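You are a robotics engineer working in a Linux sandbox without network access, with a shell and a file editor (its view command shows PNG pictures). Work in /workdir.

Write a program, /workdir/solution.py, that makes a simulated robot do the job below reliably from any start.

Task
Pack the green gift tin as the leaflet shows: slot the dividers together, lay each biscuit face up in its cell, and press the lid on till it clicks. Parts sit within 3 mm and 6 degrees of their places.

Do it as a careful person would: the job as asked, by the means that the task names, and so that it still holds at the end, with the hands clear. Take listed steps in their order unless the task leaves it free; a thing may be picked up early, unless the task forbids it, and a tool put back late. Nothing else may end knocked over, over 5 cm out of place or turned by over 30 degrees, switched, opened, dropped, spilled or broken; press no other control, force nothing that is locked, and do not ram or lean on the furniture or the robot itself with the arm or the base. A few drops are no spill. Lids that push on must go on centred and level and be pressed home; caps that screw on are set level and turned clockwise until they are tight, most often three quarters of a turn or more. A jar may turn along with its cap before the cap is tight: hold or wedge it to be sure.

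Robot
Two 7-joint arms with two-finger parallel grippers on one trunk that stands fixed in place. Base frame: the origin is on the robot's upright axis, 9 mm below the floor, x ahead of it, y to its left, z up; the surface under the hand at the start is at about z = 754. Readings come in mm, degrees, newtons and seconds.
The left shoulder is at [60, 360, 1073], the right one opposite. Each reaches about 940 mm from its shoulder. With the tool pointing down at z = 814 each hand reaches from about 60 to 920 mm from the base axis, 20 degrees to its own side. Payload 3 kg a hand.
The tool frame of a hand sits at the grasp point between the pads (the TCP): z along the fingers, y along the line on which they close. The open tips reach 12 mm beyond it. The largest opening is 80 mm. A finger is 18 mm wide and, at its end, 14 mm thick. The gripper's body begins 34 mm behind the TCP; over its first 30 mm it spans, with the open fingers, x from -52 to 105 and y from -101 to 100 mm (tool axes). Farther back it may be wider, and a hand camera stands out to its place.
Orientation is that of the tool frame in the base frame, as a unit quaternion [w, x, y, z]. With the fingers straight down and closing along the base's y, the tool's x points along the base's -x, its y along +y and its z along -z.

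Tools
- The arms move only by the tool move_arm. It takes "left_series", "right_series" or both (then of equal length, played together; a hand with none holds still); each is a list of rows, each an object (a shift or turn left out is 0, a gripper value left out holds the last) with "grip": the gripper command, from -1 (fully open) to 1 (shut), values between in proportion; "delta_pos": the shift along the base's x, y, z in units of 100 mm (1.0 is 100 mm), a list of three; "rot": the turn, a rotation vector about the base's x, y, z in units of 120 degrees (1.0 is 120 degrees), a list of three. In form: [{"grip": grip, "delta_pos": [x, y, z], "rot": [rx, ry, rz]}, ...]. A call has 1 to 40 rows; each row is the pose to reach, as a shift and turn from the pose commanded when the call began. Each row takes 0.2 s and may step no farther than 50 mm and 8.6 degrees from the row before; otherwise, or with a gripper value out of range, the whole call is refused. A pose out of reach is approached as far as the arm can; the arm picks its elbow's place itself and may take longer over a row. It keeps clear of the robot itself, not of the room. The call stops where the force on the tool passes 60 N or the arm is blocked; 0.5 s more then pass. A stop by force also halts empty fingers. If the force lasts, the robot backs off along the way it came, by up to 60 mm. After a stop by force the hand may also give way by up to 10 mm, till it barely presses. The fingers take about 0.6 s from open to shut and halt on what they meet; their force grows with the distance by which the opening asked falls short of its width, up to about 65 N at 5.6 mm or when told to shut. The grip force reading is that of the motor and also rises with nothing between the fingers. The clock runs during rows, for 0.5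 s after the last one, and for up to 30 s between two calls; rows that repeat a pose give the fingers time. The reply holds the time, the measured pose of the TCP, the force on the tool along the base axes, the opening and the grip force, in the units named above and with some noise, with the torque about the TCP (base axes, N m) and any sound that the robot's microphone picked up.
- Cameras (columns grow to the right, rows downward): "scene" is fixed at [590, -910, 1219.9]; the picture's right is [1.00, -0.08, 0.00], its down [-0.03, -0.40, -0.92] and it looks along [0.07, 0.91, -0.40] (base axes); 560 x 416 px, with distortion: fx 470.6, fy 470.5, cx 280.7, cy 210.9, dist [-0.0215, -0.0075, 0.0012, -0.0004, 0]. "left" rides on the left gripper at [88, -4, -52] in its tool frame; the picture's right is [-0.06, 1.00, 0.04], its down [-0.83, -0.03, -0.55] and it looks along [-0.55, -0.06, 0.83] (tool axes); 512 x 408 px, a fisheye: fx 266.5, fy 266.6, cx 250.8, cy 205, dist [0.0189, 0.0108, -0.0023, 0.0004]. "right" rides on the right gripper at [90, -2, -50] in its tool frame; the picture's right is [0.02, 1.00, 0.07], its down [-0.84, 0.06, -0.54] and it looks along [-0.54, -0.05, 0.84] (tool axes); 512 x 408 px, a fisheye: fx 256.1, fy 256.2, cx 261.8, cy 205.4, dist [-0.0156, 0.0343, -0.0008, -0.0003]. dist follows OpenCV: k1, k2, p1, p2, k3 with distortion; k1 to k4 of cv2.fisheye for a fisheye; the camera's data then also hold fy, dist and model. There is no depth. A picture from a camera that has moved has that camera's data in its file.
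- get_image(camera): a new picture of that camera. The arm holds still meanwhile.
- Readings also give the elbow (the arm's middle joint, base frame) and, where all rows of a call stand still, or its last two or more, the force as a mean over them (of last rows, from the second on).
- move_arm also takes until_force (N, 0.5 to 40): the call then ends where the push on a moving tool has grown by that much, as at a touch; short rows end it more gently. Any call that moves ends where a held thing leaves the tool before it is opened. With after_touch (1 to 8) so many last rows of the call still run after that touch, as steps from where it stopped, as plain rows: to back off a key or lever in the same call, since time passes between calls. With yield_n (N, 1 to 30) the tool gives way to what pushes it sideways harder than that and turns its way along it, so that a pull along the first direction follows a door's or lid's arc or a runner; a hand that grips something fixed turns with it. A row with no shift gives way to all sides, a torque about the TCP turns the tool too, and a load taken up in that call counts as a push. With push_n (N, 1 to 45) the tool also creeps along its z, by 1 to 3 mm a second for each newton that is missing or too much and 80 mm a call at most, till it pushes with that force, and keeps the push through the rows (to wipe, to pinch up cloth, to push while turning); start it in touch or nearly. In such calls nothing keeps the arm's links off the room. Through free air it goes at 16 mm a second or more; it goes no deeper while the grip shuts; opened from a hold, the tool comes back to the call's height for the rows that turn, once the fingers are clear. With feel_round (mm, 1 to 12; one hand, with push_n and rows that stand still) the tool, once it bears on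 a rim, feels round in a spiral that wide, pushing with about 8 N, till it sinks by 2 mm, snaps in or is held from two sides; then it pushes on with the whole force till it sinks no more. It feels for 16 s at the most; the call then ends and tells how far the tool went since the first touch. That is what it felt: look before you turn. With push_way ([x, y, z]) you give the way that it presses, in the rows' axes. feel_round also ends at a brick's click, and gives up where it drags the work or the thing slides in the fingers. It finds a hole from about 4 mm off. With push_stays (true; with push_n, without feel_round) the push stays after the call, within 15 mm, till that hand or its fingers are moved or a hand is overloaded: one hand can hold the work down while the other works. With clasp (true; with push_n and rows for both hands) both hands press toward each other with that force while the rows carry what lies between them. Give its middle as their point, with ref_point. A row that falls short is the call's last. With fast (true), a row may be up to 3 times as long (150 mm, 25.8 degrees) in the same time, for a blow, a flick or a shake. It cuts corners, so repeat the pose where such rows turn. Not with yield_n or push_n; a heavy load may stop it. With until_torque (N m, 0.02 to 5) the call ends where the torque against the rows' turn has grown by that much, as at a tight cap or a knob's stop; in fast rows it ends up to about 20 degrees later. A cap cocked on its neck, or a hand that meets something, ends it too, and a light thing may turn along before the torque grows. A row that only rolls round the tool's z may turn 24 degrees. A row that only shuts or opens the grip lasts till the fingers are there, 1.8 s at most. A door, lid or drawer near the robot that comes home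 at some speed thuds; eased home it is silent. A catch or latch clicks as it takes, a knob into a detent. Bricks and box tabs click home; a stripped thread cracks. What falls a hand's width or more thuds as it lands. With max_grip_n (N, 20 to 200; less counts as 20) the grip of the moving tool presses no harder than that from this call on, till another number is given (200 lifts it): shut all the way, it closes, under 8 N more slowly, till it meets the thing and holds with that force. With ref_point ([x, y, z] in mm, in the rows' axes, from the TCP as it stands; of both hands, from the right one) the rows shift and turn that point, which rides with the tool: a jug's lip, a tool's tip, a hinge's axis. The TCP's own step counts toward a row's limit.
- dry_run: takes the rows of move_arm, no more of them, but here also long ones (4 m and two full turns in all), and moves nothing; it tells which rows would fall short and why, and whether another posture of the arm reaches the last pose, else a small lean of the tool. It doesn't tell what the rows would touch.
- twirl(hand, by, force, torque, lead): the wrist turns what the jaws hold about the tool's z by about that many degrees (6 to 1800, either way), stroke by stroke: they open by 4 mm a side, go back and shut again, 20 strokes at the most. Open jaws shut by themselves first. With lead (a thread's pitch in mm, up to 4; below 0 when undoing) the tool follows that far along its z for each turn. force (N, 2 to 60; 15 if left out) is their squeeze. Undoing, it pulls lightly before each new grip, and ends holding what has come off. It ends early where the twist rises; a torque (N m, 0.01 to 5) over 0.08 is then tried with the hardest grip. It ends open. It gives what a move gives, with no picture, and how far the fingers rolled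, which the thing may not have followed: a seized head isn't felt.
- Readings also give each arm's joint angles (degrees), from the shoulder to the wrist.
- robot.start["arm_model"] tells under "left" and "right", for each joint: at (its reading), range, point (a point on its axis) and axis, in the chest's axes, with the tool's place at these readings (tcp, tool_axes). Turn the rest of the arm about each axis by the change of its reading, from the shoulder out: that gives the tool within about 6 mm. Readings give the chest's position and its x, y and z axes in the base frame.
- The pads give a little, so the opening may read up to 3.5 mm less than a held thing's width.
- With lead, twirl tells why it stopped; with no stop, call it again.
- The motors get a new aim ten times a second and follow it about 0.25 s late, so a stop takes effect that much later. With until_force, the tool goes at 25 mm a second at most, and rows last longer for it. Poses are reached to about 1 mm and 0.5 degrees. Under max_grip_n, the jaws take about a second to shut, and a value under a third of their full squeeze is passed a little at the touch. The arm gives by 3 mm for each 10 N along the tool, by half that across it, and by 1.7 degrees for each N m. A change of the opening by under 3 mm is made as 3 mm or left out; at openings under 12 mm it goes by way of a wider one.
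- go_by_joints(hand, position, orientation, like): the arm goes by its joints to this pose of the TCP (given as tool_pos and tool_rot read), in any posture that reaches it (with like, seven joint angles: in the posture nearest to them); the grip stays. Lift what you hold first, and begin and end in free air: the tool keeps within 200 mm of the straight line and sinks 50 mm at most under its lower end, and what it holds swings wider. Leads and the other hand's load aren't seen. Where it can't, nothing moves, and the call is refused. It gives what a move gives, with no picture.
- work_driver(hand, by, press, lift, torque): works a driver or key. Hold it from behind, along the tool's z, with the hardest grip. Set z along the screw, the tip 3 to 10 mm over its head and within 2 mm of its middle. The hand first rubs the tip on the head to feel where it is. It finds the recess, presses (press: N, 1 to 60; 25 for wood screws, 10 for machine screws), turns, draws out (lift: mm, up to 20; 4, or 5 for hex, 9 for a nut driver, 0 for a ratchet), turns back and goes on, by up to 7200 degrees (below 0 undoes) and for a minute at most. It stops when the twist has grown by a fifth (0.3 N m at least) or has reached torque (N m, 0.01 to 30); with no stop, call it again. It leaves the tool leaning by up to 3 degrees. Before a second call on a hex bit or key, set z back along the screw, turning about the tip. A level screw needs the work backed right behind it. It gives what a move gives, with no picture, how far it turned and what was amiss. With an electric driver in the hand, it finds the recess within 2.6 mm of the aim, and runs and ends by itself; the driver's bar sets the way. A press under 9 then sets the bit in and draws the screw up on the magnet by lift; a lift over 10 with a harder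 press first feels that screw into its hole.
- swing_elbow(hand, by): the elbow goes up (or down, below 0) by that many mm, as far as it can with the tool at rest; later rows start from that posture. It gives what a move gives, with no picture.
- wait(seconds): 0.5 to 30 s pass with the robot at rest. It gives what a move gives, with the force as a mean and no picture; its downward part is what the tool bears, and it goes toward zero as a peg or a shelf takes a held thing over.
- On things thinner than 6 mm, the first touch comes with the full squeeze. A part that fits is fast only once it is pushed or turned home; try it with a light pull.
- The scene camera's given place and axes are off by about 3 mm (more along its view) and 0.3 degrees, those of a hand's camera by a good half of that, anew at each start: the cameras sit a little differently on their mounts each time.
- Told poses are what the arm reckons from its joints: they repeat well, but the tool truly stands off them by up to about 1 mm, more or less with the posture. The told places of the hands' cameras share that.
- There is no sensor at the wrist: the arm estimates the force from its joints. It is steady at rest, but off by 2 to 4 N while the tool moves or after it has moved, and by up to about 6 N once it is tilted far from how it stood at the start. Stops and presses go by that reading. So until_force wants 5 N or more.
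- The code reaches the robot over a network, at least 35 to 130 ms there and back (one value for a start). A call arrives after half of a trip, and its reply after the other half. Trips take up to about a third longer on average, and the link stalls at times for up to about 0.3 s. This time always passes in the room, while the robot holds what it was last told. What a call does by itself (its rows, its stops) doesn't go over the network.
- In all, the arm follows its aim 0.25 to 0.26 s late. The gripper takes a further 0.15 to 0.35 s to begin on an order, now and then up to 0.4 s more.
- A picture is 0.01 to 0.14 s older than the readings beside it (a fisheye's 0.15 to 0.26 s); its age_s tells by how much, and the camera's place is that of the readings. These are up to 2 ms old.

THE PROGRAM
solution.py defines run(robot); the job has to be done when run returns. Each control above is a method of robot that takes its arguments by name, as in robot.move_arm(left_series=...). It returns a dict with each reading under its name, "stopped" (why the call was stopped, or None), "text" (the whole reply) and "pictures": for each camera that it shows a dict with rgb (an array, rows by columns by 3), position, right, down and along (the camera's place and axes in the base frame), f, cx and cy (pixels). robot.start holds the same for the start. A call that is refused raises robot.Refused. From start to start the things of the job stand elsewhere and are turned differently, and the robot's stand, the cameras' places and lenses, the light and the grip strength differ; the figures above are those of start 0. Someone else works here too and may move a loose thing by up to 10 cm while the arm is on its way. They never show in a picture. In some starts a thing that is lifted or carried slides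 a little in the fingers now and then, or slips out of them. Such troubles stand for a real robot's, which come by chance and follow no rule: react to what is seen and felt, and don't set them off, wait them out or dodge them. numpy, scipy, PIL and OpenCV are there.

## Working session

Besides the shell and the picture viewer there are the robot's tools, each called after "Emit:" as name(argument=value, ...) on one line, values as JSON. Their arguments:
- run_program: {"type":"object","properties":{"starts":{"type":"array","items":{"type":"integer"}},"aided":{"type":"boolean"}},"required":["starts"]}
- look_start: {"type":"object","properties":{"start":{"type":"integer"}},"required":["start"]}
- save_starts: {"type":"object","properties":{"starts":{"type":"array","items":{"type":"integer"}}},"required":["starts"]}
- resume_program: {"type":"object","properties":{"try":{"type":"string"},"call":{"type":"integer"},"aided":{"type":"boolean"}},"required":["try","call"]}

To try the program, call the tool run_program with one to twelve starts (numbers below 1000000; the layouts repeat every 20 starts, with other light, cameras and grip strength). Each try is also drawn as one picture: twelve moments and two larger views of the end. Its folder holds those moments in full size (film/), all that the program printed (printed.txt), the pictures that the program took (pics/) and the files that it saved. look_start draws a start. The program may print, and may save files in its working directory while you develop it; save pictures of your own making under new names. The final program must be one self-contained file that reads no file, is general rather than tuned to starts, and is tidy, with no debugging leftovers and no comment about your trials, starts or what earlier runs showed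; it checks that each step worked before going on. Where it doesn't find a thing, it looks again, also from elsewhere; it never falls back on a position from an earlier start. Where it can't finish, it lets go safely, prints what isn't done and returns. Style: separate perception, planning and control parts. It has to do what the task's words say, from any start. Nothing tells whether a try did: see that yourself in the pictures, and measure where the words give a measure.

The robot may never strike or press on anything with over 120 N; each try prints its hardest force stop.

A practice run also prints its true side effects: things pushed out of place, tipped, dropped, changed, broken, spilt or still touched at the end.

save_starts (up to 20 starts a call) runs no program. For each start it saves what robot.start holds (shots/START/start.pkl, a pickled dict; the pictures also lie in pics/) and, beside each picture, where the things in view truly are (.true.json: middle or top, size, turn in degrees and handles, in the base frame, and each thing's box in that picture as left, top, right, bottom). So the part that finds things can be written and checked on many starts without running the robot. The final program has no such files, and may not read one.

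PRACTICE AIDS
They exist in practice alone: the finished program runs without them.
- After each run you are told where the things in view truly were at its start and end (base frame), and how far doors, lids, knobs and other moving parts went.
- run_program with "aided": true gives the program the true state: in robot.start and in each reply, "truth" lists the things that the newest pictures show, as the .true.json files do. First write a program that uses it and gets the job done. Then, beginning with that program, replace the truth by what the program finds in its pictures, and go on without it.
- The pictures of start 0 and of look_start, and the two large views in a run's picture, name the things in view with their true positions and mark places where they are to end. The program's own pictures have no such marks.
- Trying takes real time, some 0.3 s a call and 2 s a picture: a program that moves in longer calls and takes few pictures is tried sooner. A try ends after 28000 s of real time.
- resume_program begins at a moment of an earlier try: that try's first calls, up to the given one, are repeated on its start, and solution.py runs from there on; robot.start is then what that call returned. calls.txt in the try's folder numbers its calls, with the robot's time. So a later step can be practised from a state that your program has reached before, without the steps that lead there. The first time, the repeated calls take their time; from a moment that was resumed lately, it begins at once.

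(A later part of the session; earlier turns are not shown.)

View /tmp/a.png

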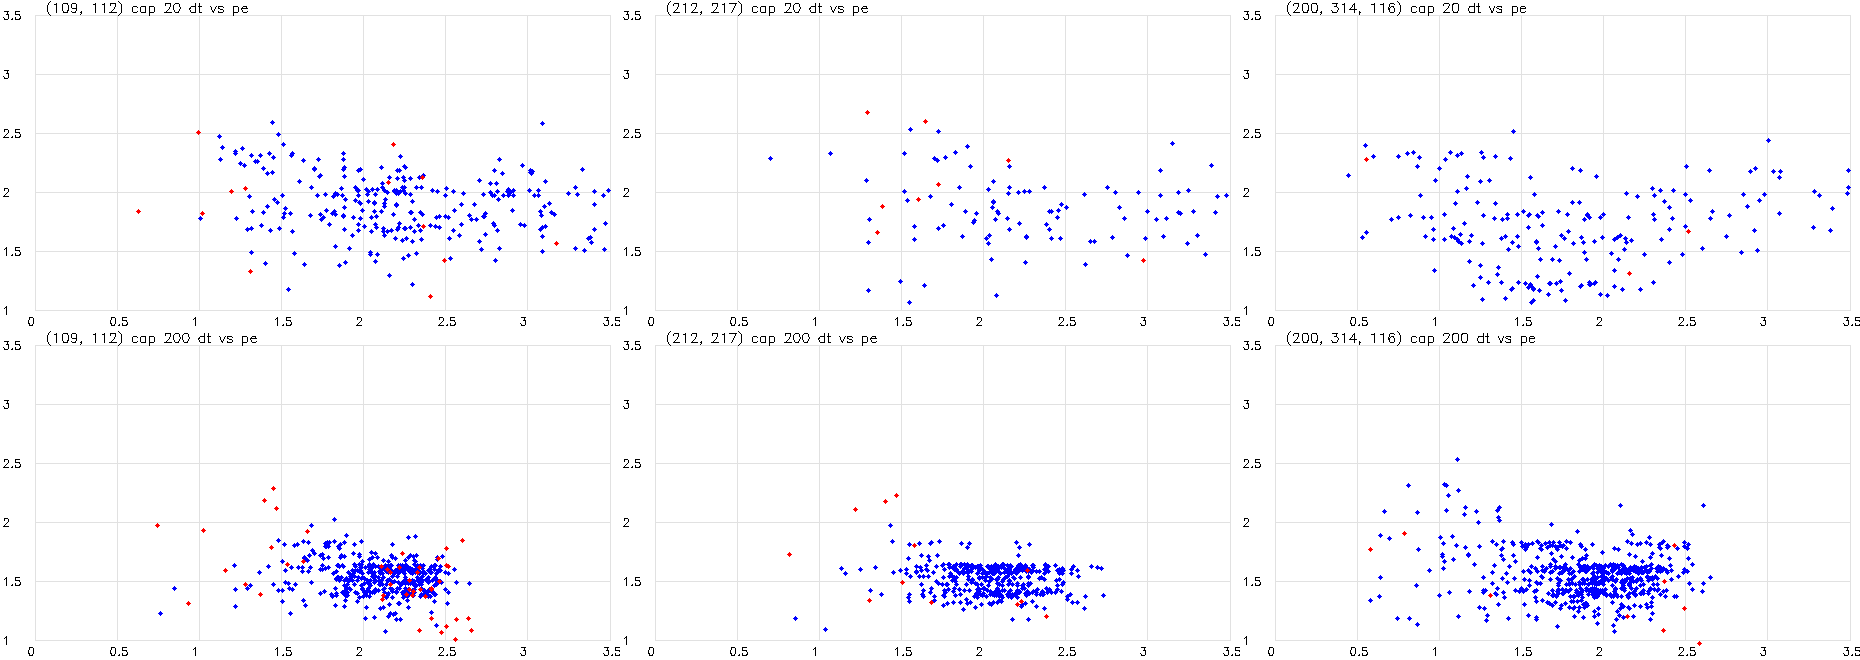

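```bash
cd /workdir && wc -l src/*.py && cat src/a_head.py src/b_view.py
```

```text
  152 src/a_head.py
  168 src/b_view.py
  321 src/b_w_things.py
   73 src/c_reach.py
   94 src/d_plan.py
  137 src/e_arm.py
  423 src/f_job.py
 1368 total
"""Pack the gift tin: slot the dividers in, lay the biscuits in their cells, press the lid on.

Lengths are in mm and angles in degrees, in the robot's base frame. The sizes of the parts are
those of a set of scale 1; the scale of the set on the table is measured from its tin.
"""
from contextlib import suppress
from dataclasses import dataclass
from functools import partial

import cv2
import numpy as np
from scipy import ndimage
from scipy.optimize import least_squares
from scipy.spatial.transform import Rotation

# The set.
TIN_HALF, TIN_HEIGHT, TIN_FLOOR, TIN_WALL = 95.3, 40.0, 3.8, 3.0
CELL_PITCH = 64.0
CARD_HALF, CARD_HEIGHT, CARD_THICKNESS, RACK_TOP = 93.0, 32.0, 2.5, 37.2
BISCUIT_RADIUS, BISCUIT_HEIGHT, SCALLOPS = 22.75, 15.3, 12
TRAY_FLOOR, TRAY_RIM = 4.0, 12.0
LID_HALF, LID_LINE, LID_SKIRT, LID_SEAT, KNOB_HEIGHT, KNOB_RADIUS = 100.5, 88.7, 12.0, 2.0, 24.0, 11.4
LID_FORCE, CLICK = 52.0, "snap"
TOLERANCE, TURN_TOLERANCE = 3.0, 6.0

# The leaflet: the biscuit for each cell, by the cell's steps from the middle of the tin.
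CELLS = {(1, 1): "chocolate", (1, -1): "chocolate", (-1, 1): "chocolate", (-1, -1): "chocolate",
         (1, 0): "apricot", (0, 1): "apricot", (0, -1): "apricot", (-1, 0): "apricot", (0, 0): "raspberry"}
SYMMETRY = {"chocolate": 360.0 / SCALLOPS, "apricot": 72.0, "raspberry": 360.0}

# Biscuits are brittle, so they are taken where their width is known best: across corners of their edge.
# For each kind: the angle between such grips, and how far under the width the fingers are told to go.
HOLDS = {"chocolate": (30.0, 2.0), "apricot": (22.5, 1.9), "raspberry": (22.5, 1.9)}

# The gripper, in its tool frame.
TIP, FINGER_HALF_WIDTH, FINGER_THICKNESS, WIDE_OPEN = 12.5, 9.0, 14.0, 80.0
PAD_FRONT, PAD_THICKNESS, PAD_START, PAD_END = 8.7, 9.7, -4.2, 10.0
GRIPPER_BODY = ([[x, y, -34.0] for x in (-28.0, 28.0) for y in (-101.0, -50.0, 50.0, 101.0)]
                + [[x, y, -42.0] for x in (-52.0, 60.0, 100.0) for y in (-25.0, 25.0)])
WEAKEST_GRIP, FULL_GRIP = 20, 200
CLEAR_SLANT = 19.0
CLEAR_SIGHT = np.array([-np.sin(np.radians(CLEAR_SLANT)), 0.0, np.cos(np.radians(CLEAR_SLANT))])

EASY_POSTURE = [0.0, 0.0, 0.0, 120.0, 0.0, 60.0, 0.0]
ROUGH_TABLE_HEIGHT = 748.0
UP = np.array([0.0, 0.0, 1.0])
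FINGERS_DOWN = np.diag([-1.0, 1.0, -1.0])


class Trouble(Exception):
    """A step can't be finished."""


def require(result, complaint):
    if not result:
        raise Trouble(complaint)
    return result


# ---------------------------------------------------------------------------------------------
# Geometry
# ---------------------------------------------------------------------------------------------

def wrap(angle, period=360.0, around=0.0):
    return (angle - around + period / 2) % period - period / 2 + around


def turn(rotvec):
    return Rotation.from_rotvec(rotvec, degrees=True).as_matrix()


def rotvec_of(matrix):
    return Rotation.from_matrix(matrix).as_rotvec(degrees=True)


def about_z(angle):
    return turn(np.multiply.outer(angle, UP))


def heading(angle):
    angle = np.radians(angle)
    return np.stack([np.cos(angle), np.sin(angle), np.zeros_like(angle)], -1)


def bearing(vector):
    return np.degrees(np.arctan2(vector[..., 1], vector[..., 0]))


def length(vector):
    return np.linalg.norm(vector, axis=-1)


def flat_distance(a, b):
    return length((np.asarray(a) - b)[..., :2])


def at_height(point, z):
    return np.array([point[0], point[1], z], float)


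@dataclass
class Pose:
    """A frame, or a stack of frames: origin p, axes in the columns of R."""
    p: np.ndarray
    R: np.ndarray

    def __mul__(self, other):
        return Pose(self.p + other.p @ self.R.T, self.R @ other.R)

    def __getitem__(self, index):
        return Pose(self.p[index], self.R[index])

    def inverse(self):
        return Pose(-self.R.T @ self.p, self.R.T)

    def apply(self, points):
        return np.asarray(points, float) @ np.swapaxes(self.R, -1, -2) + self.p[..., None, :]

    def moved(self, shift):
        return Pose(self.p + shift, self.R)

    def raised(self, height):
        return self.moved(height * UP)

    def along(self, shift):
        return self.moved(self.R @ shift)

    def spun(self, angle):
        return Pose(self.p, self.R @ about_z(angle))

    def levelled(self):
        return Pose(self.p, about_z(self.yaw))

    @property
    def yaw(self):
        return bearing(self.R[..., :, 1]) - 90.0

    @property
    def lean(self):
        return np.degrees(np.arccos(np.minimum(1.0, np.abs(self.R[..., 2, 2]))))


def outside_square(points, pose, half):
    """How far points lie outside a level square round pose; below 0 within it."""
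    return np.abs(((points - pose.p) @ pose.R)[..., :2]).max(-1) - half


def hand_pose(tips, yaw, tilt=0.0):
    """The hand with its fingertips at a point. Its camera faces yaw; tilt above 0 lowers the camera."""
    R = about_z(yaw) @ turn(np.multiply.outer(tilt, [0.0, -1.0, 0.0])) @ FINGERS_DOWN
    return Pose(np.asarray(tips, float) - TIP * R[..., :, 2], R)



# ---------------------------------------------------------------------------------------------
# Perception
# ---------------------------------------------------------------------------------------------

# Tones are mixes of the logarithms of red, green and blue. A step in a tone does not depend on
# the camera's gain or colour cast.
BRIGHT = np.array([1.0, 1.0, 1.0]) / 3
RED = np.array([1.0, 0.0, 0.0])
BLUE = np.array([0.0, 0.0, 1.0])
WARM = np.array([0.6, 0.4, -1.0])
COCOA = np.array([-0.3, -0.9, 0.9])
GREEN = np.array([-0.8, 1.0, -0.2])


def camera_pose(picture):
    left, _, right = np.linalg.svd(np.array([picture["right"], picture["down"], picture["along"]], float).T)
    return Pose(np.array(picture["position"], float), left @ right)


class View:
    """A picture of a hand's camera, with its geometry and the gripper that stands in its way."""

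    def __init__(self, picture, mount, opening, mount_error=(0.0, 0.0, 0.0)):
        self.hand, self.opening = camera_pose(picture) * mount.inverse(), opening
        self.camera = self.hand * mount.moved(mount_error)
        self.focal = np.array([picture["f"], picture["fy"]])
        self.middle = np.array([picture["cx"], picture["cy"]]) - 0.5
        self.distortion = [*picture["dist"][::-1], 1.0]
        self.image = cv2.GaussianBlur(np.asarray(picture["rgb"], np.float32), (0, 0), 0.6) + 15.0

    def project(self, points):
        local = (points - self.camera.p) @ self.camera.R
        radius = length(local[..., :2]) + 1e-9
        angle = np.arctan2(radius, local[..., 2])
        gain = angle * np.polyval(self.distortion, angle ** 2) / radius
        return local[..., :2] * gain[..., None] * self.focal + self.middle

    def pixels_per_mm(self, points):
        return self.focal[0] / length(points - self.camera.p)

    def frames(self, points):
        pixels = self.project(points)
        inside = np.all((pixels > 3) & (pixels < np.array(self.image.shape[1::-1]) - 4), -1)
        return inside & (length(pixels - self.middle) < 0.53 * self.image.shape[1])

    def sees(self, points):
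        """Which points are in the picture and not behind the gripper."""
        eye = (self.camera.p - self.hand.p) @ self.hand.R
        rays = (points - self.camera.p) @ self.hand.R
        _, y, z = np.moveaxis(eye + rays * eye[0] / np.maximum(-rays[..., :1], 1e-6), -1, 0)
        aside = np.abs(y) - self.opening / 2
        finger = (z < 23.0) & (aside > np.maximum(-7.0, -z - 24.0)) & (aside < 22.0 + np.maximum(0.0, 4.0 - z))
        return self.frames(points) & ~finger & (z > -24.0)

    def slide(self, pose, z):
        """The pose slid along its line of sight to height z, and the factor by which its distance grew."""
        share = (z - self.camera.p[2]) / (pose.p[2] - self.camera.p[2])
        return Pose(self.camera.p + share * (pose.p - self.camera.p), pose.R), share

    def aim_at(self, z):
        """The point at height z in the middle of what the gripper leaves of the picture."""
        return self.slide(self.camera.moved(self.hand.R @ CLEAR_SIGHT), z)[0].p

    def at(self, pixels):
        rows = pixels.reshape(-1, *pixels.shape[-2:]).astype(np.float32)
        colours = cv2.remap(self.image, rows, None, cv2.INTER_LINEAR, borderMode=cv2.BORDER_REPLICATE)
        return colours.reshape(*pixels.shape[:-1], 3)

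    def colours(self, points):
        return np.log(self.at(self.project(points)))


@dataclass
class Outline:
    """Points on the edges of a thing. Seen along its tangent, the tone is higher on an edge's left."""
    points: np.ndarray
    tangents: np.ndarray
    tones: np.ndarray

    @classmethod
    def of_lines(cls, lines, tone, spacing):
        points, tangents = [], []
        for start, end in np.array(lines, float):
            count = max(3, int(length(end - start) / spacing))
            points += list(np.linspace(start, end, count))
            tangents += [(end - start) / length(end - start)] * count
        return cls(np.array(points), np.array(tangents), np.tile(tone, (len(points), 1)))

    @classmethod
    def of_square(cls, half, z, tone, corner=8.0):
        side = np.array([[half, corner - half, z], [half, half - corner, z]])
        return cls.of_lines([side @ about_z(angle).T for angle in (0, 90, 180, 270)], tone, 4.0)

    @classmethod
    def of_loop(cls, points, tone):
        tangents = np.roll(points, -1, 0) - np.roll(points, 1, 0)
        return cls(points, tangents / length(tangents)[:, None], np.tile(tone, (len(points), 1)))

    def __add__(self, other):
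        return Outline(np.vstack([self.points, other.points]), np.vstack([self.tangents, other.tangents]),
                       np.vstack([self.tones, other.tones]))


@dataclass
class Fit:
    pose: Pose
    scale: float
    seen: np.ndarray
    matched: np.ndarray

    @property
    def support(self):
        """The share of the outline in view that lies on edges of the pictures."""
        return self.matched.sum() / max(self.seen.sum(), 0.25 * len(self.seen))


def find_edges(view, points, tangents, tones, search):
    """For each point, the pixel of the best edge up to search mm to either side, its normal and its strength."""
    pixels = view.project(points)
    along = view.project(points + tangents) - pixels
    normals = along[:, ::-1] * [1, -1] / length(along)[:, None]
    span = np.maximum(2.5, search * view.pixels_per_mm(points))[:, None]
    offsets = np.arange(-np.ceil(span.max()) - 3, np.ceil(span.max()) + 3.1, 0.5)
    across = offsets[:, None] * normals[:, None]
    colours = sum(view.at((pixels + k * normals[:, ::-1] * [1, -1])[:, None] + across) for k in (-1, 0, 1)) / 3
    profiles = np.einsum("nkc,nc->nk", colours, tones / colours.mean(1))
    slope = 2 * ndimage.gaussian_filter1d(profiles, 1.2, axis=1, order=1)
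    peaks = (slope >= np.roll(slope, 1, 1)) & (slope > np.roll(slope, -1, 1)) & (np.abs(offsets) <= span)
    merit = np.where(peaks, slope * (1 - 0.5 * (offsets / span) ** 2), 0.0)
    rows, best = np.arange(len(points)), np.clip(merit.argmax(1), 1, len(offsets) - 2)
    before, peak, after = slope[rows, best - 1], slope[rows, best], slope[rows, best + 1]
    offset = offsets[best] + 0.25 * np.clip((after - before) / np.maximum(2 * peak - before - after, 1e-6), -1, 1)
    return pixels + offset[:, None] * normals, normals, merit[rows, best]


def fit_outline(views, outline, pose, scale, spread, search, visible=View.sees):
    """Move an outline onto the edges in the views.

    spread tells how far it may be off in its own x, y and z, in its turns about them and in percent
    of its scale; 0 holds a value fixed.
    """
    spread = np.array(spread, float)
    free = spread > 0

    def placed(values):
        change = np.zeros(7)
        change[free] = values * spread[free]
        return pose * Pose(change[:3], turn(change[3:6])), scale * (1 + change[6] / 100)

    def misses(values):
        frame, size = placed(values)
        points = frame.apply(size * outline.points)
        return np.array([np.sum((view.project(points) - pixels) * normals, 1)
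                         for view, (pixels, normals, _) in zip(views, edges)])

    values = np.zeros(free.sum())
    for share in (1.0, 0.6, 0.3, 0.1, 0.0):
        frame, size = placed(values)
        points, tangents = frame.apply(size * outline.points), outline.tangents @ frame.R.T
        edges = [find_edges(view, points, tangents, outline.tones, share * search) for view in views]
        seen = np.array([visible(view, points) for view in views])
        found = seen & np.array([strength > 0.03 for _, _, strength in edges])
        values = least_squares(lambda v: np.append(misses(v)[found], v), values,
                               loss="soft_l1" if share > 0.5 else "cauchy", f_scale=0.7).x
    allowed = [np.maximum(1.2, 0.5 * view.pixels_per_mm(points)) for view in views]
    return Fit(*placed(values), seen.sum(0), (found & (np.abs(misses(values)) < allowed)).sum(0))
```

```bash
cd /workdir && cat src/b_w_things.py
```

```text
def find_mount_error(view):
    """How far a hand's camera sits from its told place, by how it sees the finger pads; None if unclear."""
    x, y = PAD_FRONT, view.opening / 2 + PAD_THICKNESS
    pad = np.array([[[x, y, PAD_END - 1], [x, y, PAD_START + 3]], [[x - 3, y, PAD_START], [2 - x, y, PAD_START]],
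                    [[x, y - 6, PAD_END], [x, y - 2, PAD_END]]])
    fit = fit_outline([view], Outline.of_lines([*pad, *(pad[:, ::-1] * [1, -1, 1])], BRIGHT, 1.0),
                      view.hand, 1.0, [3, 3, 3, 0, 0, 0, 0], 7.0, View.frames)
    return (view.hand.p - fit.pose.p) @ view.hand.R if fit.support > 0.85 else None


def level_grid(middle, half, step, yaw=0.0):
    """A level square of points round middle, whose first index runs along yaw."""
    offsets = np.arange(-half, half + step / 2, step)
    return middle + offsets[:, None, None] * heading(yaw) + offsets[:, None] * heading(yaw + 90.0)


def peaks_of(score, least, apart):
    return zip(*np.nonzero((score > least) & (score == ndimage.maximum_filter(score, apart))))


def distinct(candidates, apart):
    """The poses of (score, pose) pairs, the best first, without those near a better one."""
    kept = []
    for _, pose in sorted(candidates, key=lambda pair: -pair[0]):
        if all(flat_distance(pose.p, other.p) > apart for other in kept):
            kept.append(pose)
    return kept


def best_fit(fits, least):
    return max((fit for fit in fits if fit and fit.support > least), key=lambda fit: fit.support, default=None)


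def spot_squares(view, z, tones, halves, step=3.0):
    """Rough poses of level squares at height z, into which one of the tones rises."""
    candidates = []
    for yaw in np.arange(0.0, 90.0, 3.0):
        grid = level_grid(view.aim_at(z), 390.0, step, yaw)
        image, seen = view.colours(grid) @ np.transpose(tones), view.sees(grid)
        sides = []
        for axis in (0, 1):
            slope = ndimage.gaussian_filter(image, (1, 1, 0), order=(1 - axis, axis, 0))
            for sign in (1, -1):
                evidence = np.tanh((sign * slope).max(-1).clip(0) ** 2 / 0.04 ** 2) * seen
                side = ndimage.uniform_filter1d(evidence, int(1.8 * min(halves) / step) | 1, 1 - axis)
                sides.append((side, sign, axis))
        for half in np.unique(np.round(halves / step)).astype(int):
            around = np.array([np.roll(side, sign * half, axis) for side, sign, axis in sides])
            score = (around.mean(0) + around.min(0)) / 2
            candidates += [(score[at], Pose(grid[at], about_z(yaw))) for at in peaks_of(score, 0.25, 15)]
    return distinct(candidates, 12.0)[:6]


# The tin. Its frame is at the middle of its rim.

TIN_RIM = Outline.of_square(TIN_HALF, -1.4, np.array([0.8, -0.4, 0.6]))


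def spot_tin(view, z, scales):
    """What may be the open tin, taking its rim to be at height z; the clearest first."""
    squares = [pose for pose in spot_squares(view, z, [BLUE - RED, BLUE / 2], TIN_HALF * np.array(scales))
               if np.median(view.colours(level_grid(pose.p, 60.0, 5.0)) @ GREEN) < 0.25]
    fits = [best_fit([fit_outline([view], TIN_RIM, pose, scale, [4, 4, 0, 0, 0, 2, 2], 6.0) for scale in scales], 0.6)
            for pose in squares]
    return sorted(filter(None, fits), key=lambda fit: -fit.support)


def measure_tin(views, sightings):
    """The tin's pose and scale from several views, given how it may appear in the first; or None."""
    guesses = [(*views[0].slide(rough.pose, rough.pose.p[2] + rise), rough.scale)
               for rough in sightings for rise in np.arange(-21.0, 22.0, 7.0)]
    return best_fit([fit_outline(views, TIN_RIM, pose, share * scale, [5, 5, 8, 0, 0, 3, 4], 6.0)
                     for pose, share, scale in guesses], 0.78)


def gauge_tin(views, pairs, fit):
    """The fit of the tin to views, with its scale checked by pairs of views that differ only by a shift.

    What such a pair gives does not depend on how the camera sits on the hand.
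    """
    gauges = [fit_outline(pair, TIN_RIM, fit.pose, fit.scale, [5, 5, 8, 0, 0, 3, 4], 4.0) for pair in pairs]
    scale = np.mean([fit.scale] + 2 * [gauge.scale for gauge in gauges if abs(gauge.scale / fit.scale - 1) < 0.02])
    return fit_outline(views, TIN_RIM, fit.pose, scale, [3, 3, 3, 0, 0, 2, 0], 3.0)


def track_tin(view, pose, scale):
    """The tin, if it stands within a few mm of pose and two sides that meet are seen; or None."""
    fit = fit_outline([view], TIN_RIM, pose, scale, [3, 3, 1, 0, 0, 2, 0], 5.0)
    sides = fit.matched.reshape(2, 2, -1).sum((0, 2))
    return fit if fit.support > 0.55 and sides.min() > 12 else None


# The lid. Its frame is at the middle of its top, under the knob.

LID_BORDER = Outline.of_square(LID_LINE + 1.3, 0.0, RED)
LID_INNER_BORDER = Outline.of_square(LID_LINE - 1.3, 0.0, -RED)


def fit_lid(views, pose, scale, search):
    """The lid near pose, by the gold line round its top; or None."""
    fit = fit_outline(views, LID_BORDER, pose, scale, [8, 8, 10, 4, 4, 4, 0], search)
    fit = fit_outline(views, LID_BORDER + LID_INNER_BORDER, fit.pose, scale, [3, 3, 3, 3, 3, 3, 0], 1.5)
    return best_fit([fit], 0.55)


def spot_lid(view, z, scale):
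    squares = spot_squares(view, z, [GREEN / 3], LID_HALF * scale * np.array([0.97, 1.0, 1.03, 1.06]))
    return best_fit([fit_lid([view], pose, scale, 12.0) for pose in squares], 0.6)


# The dividers. A card's frame is at the middle of its top edge, with x along it.

CARD_SIDE = np.array([[[5 - CARD_HALF, -CARD_THICKNESS / 2, 0.0], [CARD_HALF - 5, -CARD_THICKNESS / 2, 0.0]]])
CARD_ENDS = np.array([[[CARD_HALF, -0.6, -4.5], [CARD_HALF, 0.6, -4.5]],
                      [[-CARD_HALF, 0.6, -4.5], [-CARD_HALF, -0.6, -4.5]]])
CARD_TONE = np.array([1.1, 0.2, -1.0])


def spot_cards(view, z, scale, step=2.0):
    """Rough poses of upright cards whose tops are at height z, the clearest first."""
    candidates, run = [], int(2 * CARD_HALF * scale / step) | 1
    for yaw in np.arange(0.0, 90.0, 2.0):
        grid = level_grid(view.aim_at(z), 330.0, step, yaw)
        image, seen = ndimage.gaussian_filter(view.colours(grid) @ WARM, 0.7), view.sees(grid)
        for axis in (0, 1):
            ridge = image - np.maximum(np.roll(image, 6, 1 - axis), np.roll(image, -6, 1 - axis))
            stripe = ndimage.uniform_filter1d(np.tanh(ridge.clip(0) / 0.15) * seen, run, axis, mode="constant")
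            beyond = [np.roll(ndimage.uniform_filter1d(image, 5, axis), k * (run // 2 + 3), axis) for k in (1, -1)]
            ends = ndimage.uniform_filter1d(image, run, axis) - np.maximum(*beyond)
            score = stripe * np.tanh(ends / 0.25)
            candidates += [(score[at], Pose(grid[at], about_z(yaw + 90.0 * axis))) for at in peaks_of(score, 0.2, 9)]
    flanks = np.array([[x, y, 0.0] for x in range(-80, 81, 10) for y in (-12.0, 12.0)])
    return [pose for pose in distinct(candidates, 22.0)
            if np.mean(view.colours(pose.apply(flanks)) @ GREEN > 0.3) < 0.25]


def fit_card(view, pose, scale, spread, search):
    """The card near pose, by its ends and those edges of its top that stand out in this view; or None."""
    aside = (view.camera.p - pose.p) @ pose.R[:, 1]
    sides = [CARD_SIDE * [sign, sign, 1] for sign in (1, -1) if sign * aside > -20.0]
    outline = Outline.of_lines(np.vstack([CARD_ENDS, *sides]), CARD_TONE, 4.0)
    return best_fit([fit_outline([view], outline, pose, scale, spread, search)], 0.6)


def fit_whole_card(view, pose, scale):
    """The card near pose, seen from its side with both its ends; or None."""
    fits = [fit_card(view, pose.along([x, 0.0, 0.0]), scale, [5, 5, 0, 0, 0, 2, 3], 11.0) for x in (0.0, -14.0, 14.0)]
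    return best_fit([fit for fit in fits if fit and fit.matched[:6].sum() > 4 and 0.99 < fit.scale / scale < 1.03], 0.7)


def measure_card(top, side, seat, scale):
    """The pose of the card that stands in or over a seat, from a view along it and one across it; or None."""
    lined_up = fit_card(top, seat, scale, [0, 3, 0, 0, 0, 2, 0], 6.0)
    if not lined_up:
        return None
    rests = [(0.0, 0.0), (9.0, 5.5), (9.0, -5.5), (18.0, 11.0), (18.0, -11.0), (16.0, 0.0), (33.0, 0.0)]
    guesses = (lined_up.pose * Pose(rise * scale * UP, turn([0.0, pitch, 0.0])) for rise, pitch in rests)
    fit = next(filter(None, (fit_card(side, guess, scale, [2, 0, 5, 0, 3, 0, 1], 5.0) for guess in guesses)), None)
    return fit and fit.pose


def has_slots_up(view, pose, scale):
    """Whether the top edge of a card has gaps where slots would open into it."""
    along = CELL_PITCH / 2 * np.array([[-1.0], [1.0]]) + np.arange(-14.0, 14.1, 0.5)
    tone = view.colours(pose.apply(scale * along[..., None] * [1, 0, 0] - 0.5 * UP)) @ CARD_TONE
    tone = ndimage.uniform_filter1d(tone, 5, 1)
    return np.mean(np.median(tone, 1) - tone[:, 22:-22].min(1)) > 0.2


# The biscuits. A biscuit's frame is at the middle of its face, with the motif upright along y.

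ICINGS = {"chocolate": (21.3, COCOA), "apricot": (21.9, BLUE), "raspberry": (21.9, BLUE)}
SPOKES = np.arange(3.0, 360.0, 6.0)


@dataclass
class Biscuit:
    kind: str
    pose: Pose

    @property
    def lie(self):
        """Its pose, taken as level unless it clearly leans."""
        return self.pose if self.pose.lean > 6.0 else self.pose.levelled()


def motif_points(kind):
    """The edge of the window in a biscuit's face, anticlockwise."""
    if kind == "chocolate":
        return 8.7 * heading(SPOKES)
    if kind == "apricot":
        off_point = np.radians(np.abs(wrap(SPOKES - 90.0, 72.0)))
        return (6.9 / np.cos(off_point - np.radians(57.0)))[:, None] * heading(SPOKES)
    radii = np.interp(np.abs(wrap(SPOKES - 90.0)), [0, 12, 25, 42, 60, 75, 90, 110, 135, 160, 180],
                      [6.0, 8.6, 10.8, 12.2, 12.0, 10.9, 9.2, 7.6, 7.1, 8.0, 10.0])
    return radii[:, None] * heading(SPOKES)


def icing_outline(kind):
    radius, tone = ICINGS[kind]
    angles = np.arange(0.0, 360.0, 3.75)
    return Outline.of_loop((radius + 0.4 * heading(SCALLOPS * angles)[:, :1]) * heading(angles), tone)


def window_outline(kind):
    return Outline.of_loop(motif_points(kind), -ICINGS[kind][1])


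def ring_colours(view, pose, radii):
    return view.colours(pose.apply(np.multiply.outer(radii, heading(SPOKES))))


def likely_kinds(view, pose, scale):
    """What the biscuit whose face is about at pose may be, by the colour of its window; the likeliest first."""
    window, icing = (ring_colours(view, pose, scale * np.arange(inner, inner + 5.0)) for inner in (1.0, 14.0))
    red, green, blue = np.median(window, (0, 1)) - np.median(icing, (0, 1))
    if red - green < 0.2 and green > -0.27:
        return ["chocolate", "apricot"]
    return ["apricot", "raspberry"] if green - blue > -0.23 * blue else ["raspberry", "apricot"]


def scallop_turn(view, pose, kind, scale):
    """The turn from pose that puts the nearest scallop of the biscuit's edge on its x."""
    radius, tone = ICINGS[kind]
    return bearing(ring_colours(view, pose, scale * (radius - 0.6)) @ tone @ heading(SCALLOPS * SPOKES)) / SCALLOPS


def motif_turn(view, pose, kind, scale):
    """A turn from pose that sets the biscuit's motif upright."""
    if kind == "chocolate":
        return scallop_turn(view, pose, kind, scale)
    face = ring_colours(view, pose, scale * np.arange(1.0, 16.0)) @ ICINGS[kind][1]
    face = np.median(face[-2:]) - face
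    window = np.clip(2 * face / max(np.median(face[:5]), 0.2), 0, 1).sum(0)
    harmonics = np.fft.rfft(window) * np.conj(np.fft.rfft(length(motif_points(kind))))
    harmonics[:2] = 0.0
    return np.argmax(np.fft.irfft(harmonics, 360))


def squared_up(view, pose, kind, scale):
    """The biscuit at pose, in that one of its upright turns which has a scallop on its x."""
    uprights = np.arange(0.0, 360.0, SYMMETRY[kind])
    misses = np.abs(wrap(uprights - scallop_turn(view, pose, kind, scale), 360.0 / SCALLOPS))
    return Biscuit(kind, pose.spun(uprights[misses.round(1).argmin()]))


def fit_face(views, biscuit, scale, spread, search):
    """A biscuit's pose, moved onto the edges in the views, and how well they bear out its icing and its window."""
    icing = icing_outline(biscuit.kind)
    fit = fit_outline(views, icing + window_outline(biscuit.kind), biscuit.pose, scale, spread, search)
    parts = slice(len(icing.points)), slice(len(icing.points), None)
    return fit.pose, *(Fit(fit.pose, scale, fit.seen[part], fit.matched[part]).support for part in parts)


def find_biscuit(views, pose, scale, search):
    """Whichever biscuit lies face up within search mm of pose, or None. Several views also give its height."""
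    view, free = views[-1], 3.0 * (len(views) > 1)
    for kind in likely_kinds(view, pose, scale):
        face = fit_outline(views, icing_outline(kind), pose, scale, [search, search, free, 0, 0, 0, 0], search).pose
        rough = squared_up(view, face.spun(motif_turn(view, face, kind, scale)), kind, scale)
        face, icing, window = fit_face(views, rough, scale, [1, 1, *[free] * 3, 2, 2], 1.5)
        if 0.6 * icing + 0.4 * window > 0.65 and window > 0.45:
            return squared_up(view, face, kind, scale)
    return None


def track_held_biscuit(view, held, scale):
    """How a biscuit lies between the fingers now, given how it lay when taken; both in the hand's frame."""
    face, icing, _ = fit_face([view], Biscuit(held.kind, view.hand * held.pose), scale, [1, 1, 2, 3, 3, 8, 0], 3.0)
    return view.hand.inverse() * face if icing > 0.5 else held.pose


def spot_faces(view, middle, scale, half, step=1.5):
    """Rough places of rings of icing at the height of middle, the clearest first."""
    grid = level_grid(middle, half + 30.0, step)
    image = ndimage.gaussian_filter(view.colours(grid), (1.2, 1.2, 0))

    def ring(radius):
        shifts = np.round(radius * scale / step * heading(np.arange(0.0, 360.0, 30.0))).astype(int)
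        return np.array([np.roll(image, shift[:2], (0, 1)) for shift in shifts])

    icing = ring(16.0)
    colour = icing.mean(0)
    score = (np.minimum(length(image - colour), 1.5 * np.sort(length(ring(28.0) - colour), 0)[2:8].mean(0))
             - 1.5 * length(icing - colour).mean(0)) * view.sees(grid) * (flat_distance(grid, middle) < half)
    return distinct([(score[at], Pose(grid[at], np.eye(3))) for at in peaks_of(score, 0.15, 9)], 25.0)


def biscuit_at(view, pose, scale, within):
    """The biscuit whose face is level with pose and within that many mm of it, or None."""
    middles = level_grid(pose.p, within, 1.5, pose.yaw).reshape(-1, 1, 1, 3)
    rings = scale * np.multiply.outer([2.5, 5.0, 14.5, 18.5], heading(np.arange(0.0, 360.0, 30.0)))
    warmth = view.colours((middles + rings).reshape(len(middles), -1, 3)).reshape(-1, 2, 24, 3) @ WARM
    middle = middles[np.argmax(warmth.mean(2) @ [1, -1] - warmth[:, 1].std(1))].ravel()
    return find_biscuit([view], Pose(middle, pose.R), scale, 3.0)


def spot_biscuits(views, table, scale):
    """The biscuits on the table, the tray or the tin. Two views tell them from those that the leaflet shows."""
    found, heights = [], table + scale * np.arange(12.0, 62.0, 2.0)
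    for view in views:
        for place in spot_faces(view, view.aim_at(table + (TRAY_FLOOR + BISCUIT_HEIGHT) * scale), scale, 330.0)[:25]:
            poses = [view.slide(place, z)[0] for z in heights]
            patches = np.array([level_grid(pose.p, 16.0, 2.0) for pose in poses])
            pose = poses[np.std(views[0].colours(patches) - views[1].colours(patches), (1, 2)).sum(1).argmin()]
            new = all(flat_distance(pose.p, biscuit.pose.p) > 15.0 for biscuit in found)
            if new and all(each.sees(pose.p) for each in views):
                found += filter(None, [find_biscuit(views, pose, scale, 3.0)])
    return found


def spot_tray_rim(view, biscuits, table, scale):
    """Points of the tray's dark rim where it runs near biscuits."""
    middles = np.array([at_height(biscuit.pose.p, table + TRAY_RIM * scale) for biscuit in biscuits])
    rings = np.multiply.outer(np.arange(30.0, 50.0, 5.0), heading(np.arange(0.0, 360.0, 10.0)))
    points = (middles[:, None, None] + rings).reshape(-1, 3)
    shade = view.colours(points) @ BRIGHT
    bare = view.sees(points) & (flat_distance(points[:, None], middles).min(1) > 29.0)
    return points[bare & (shade < np.median(shade) - 0.55)]
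```

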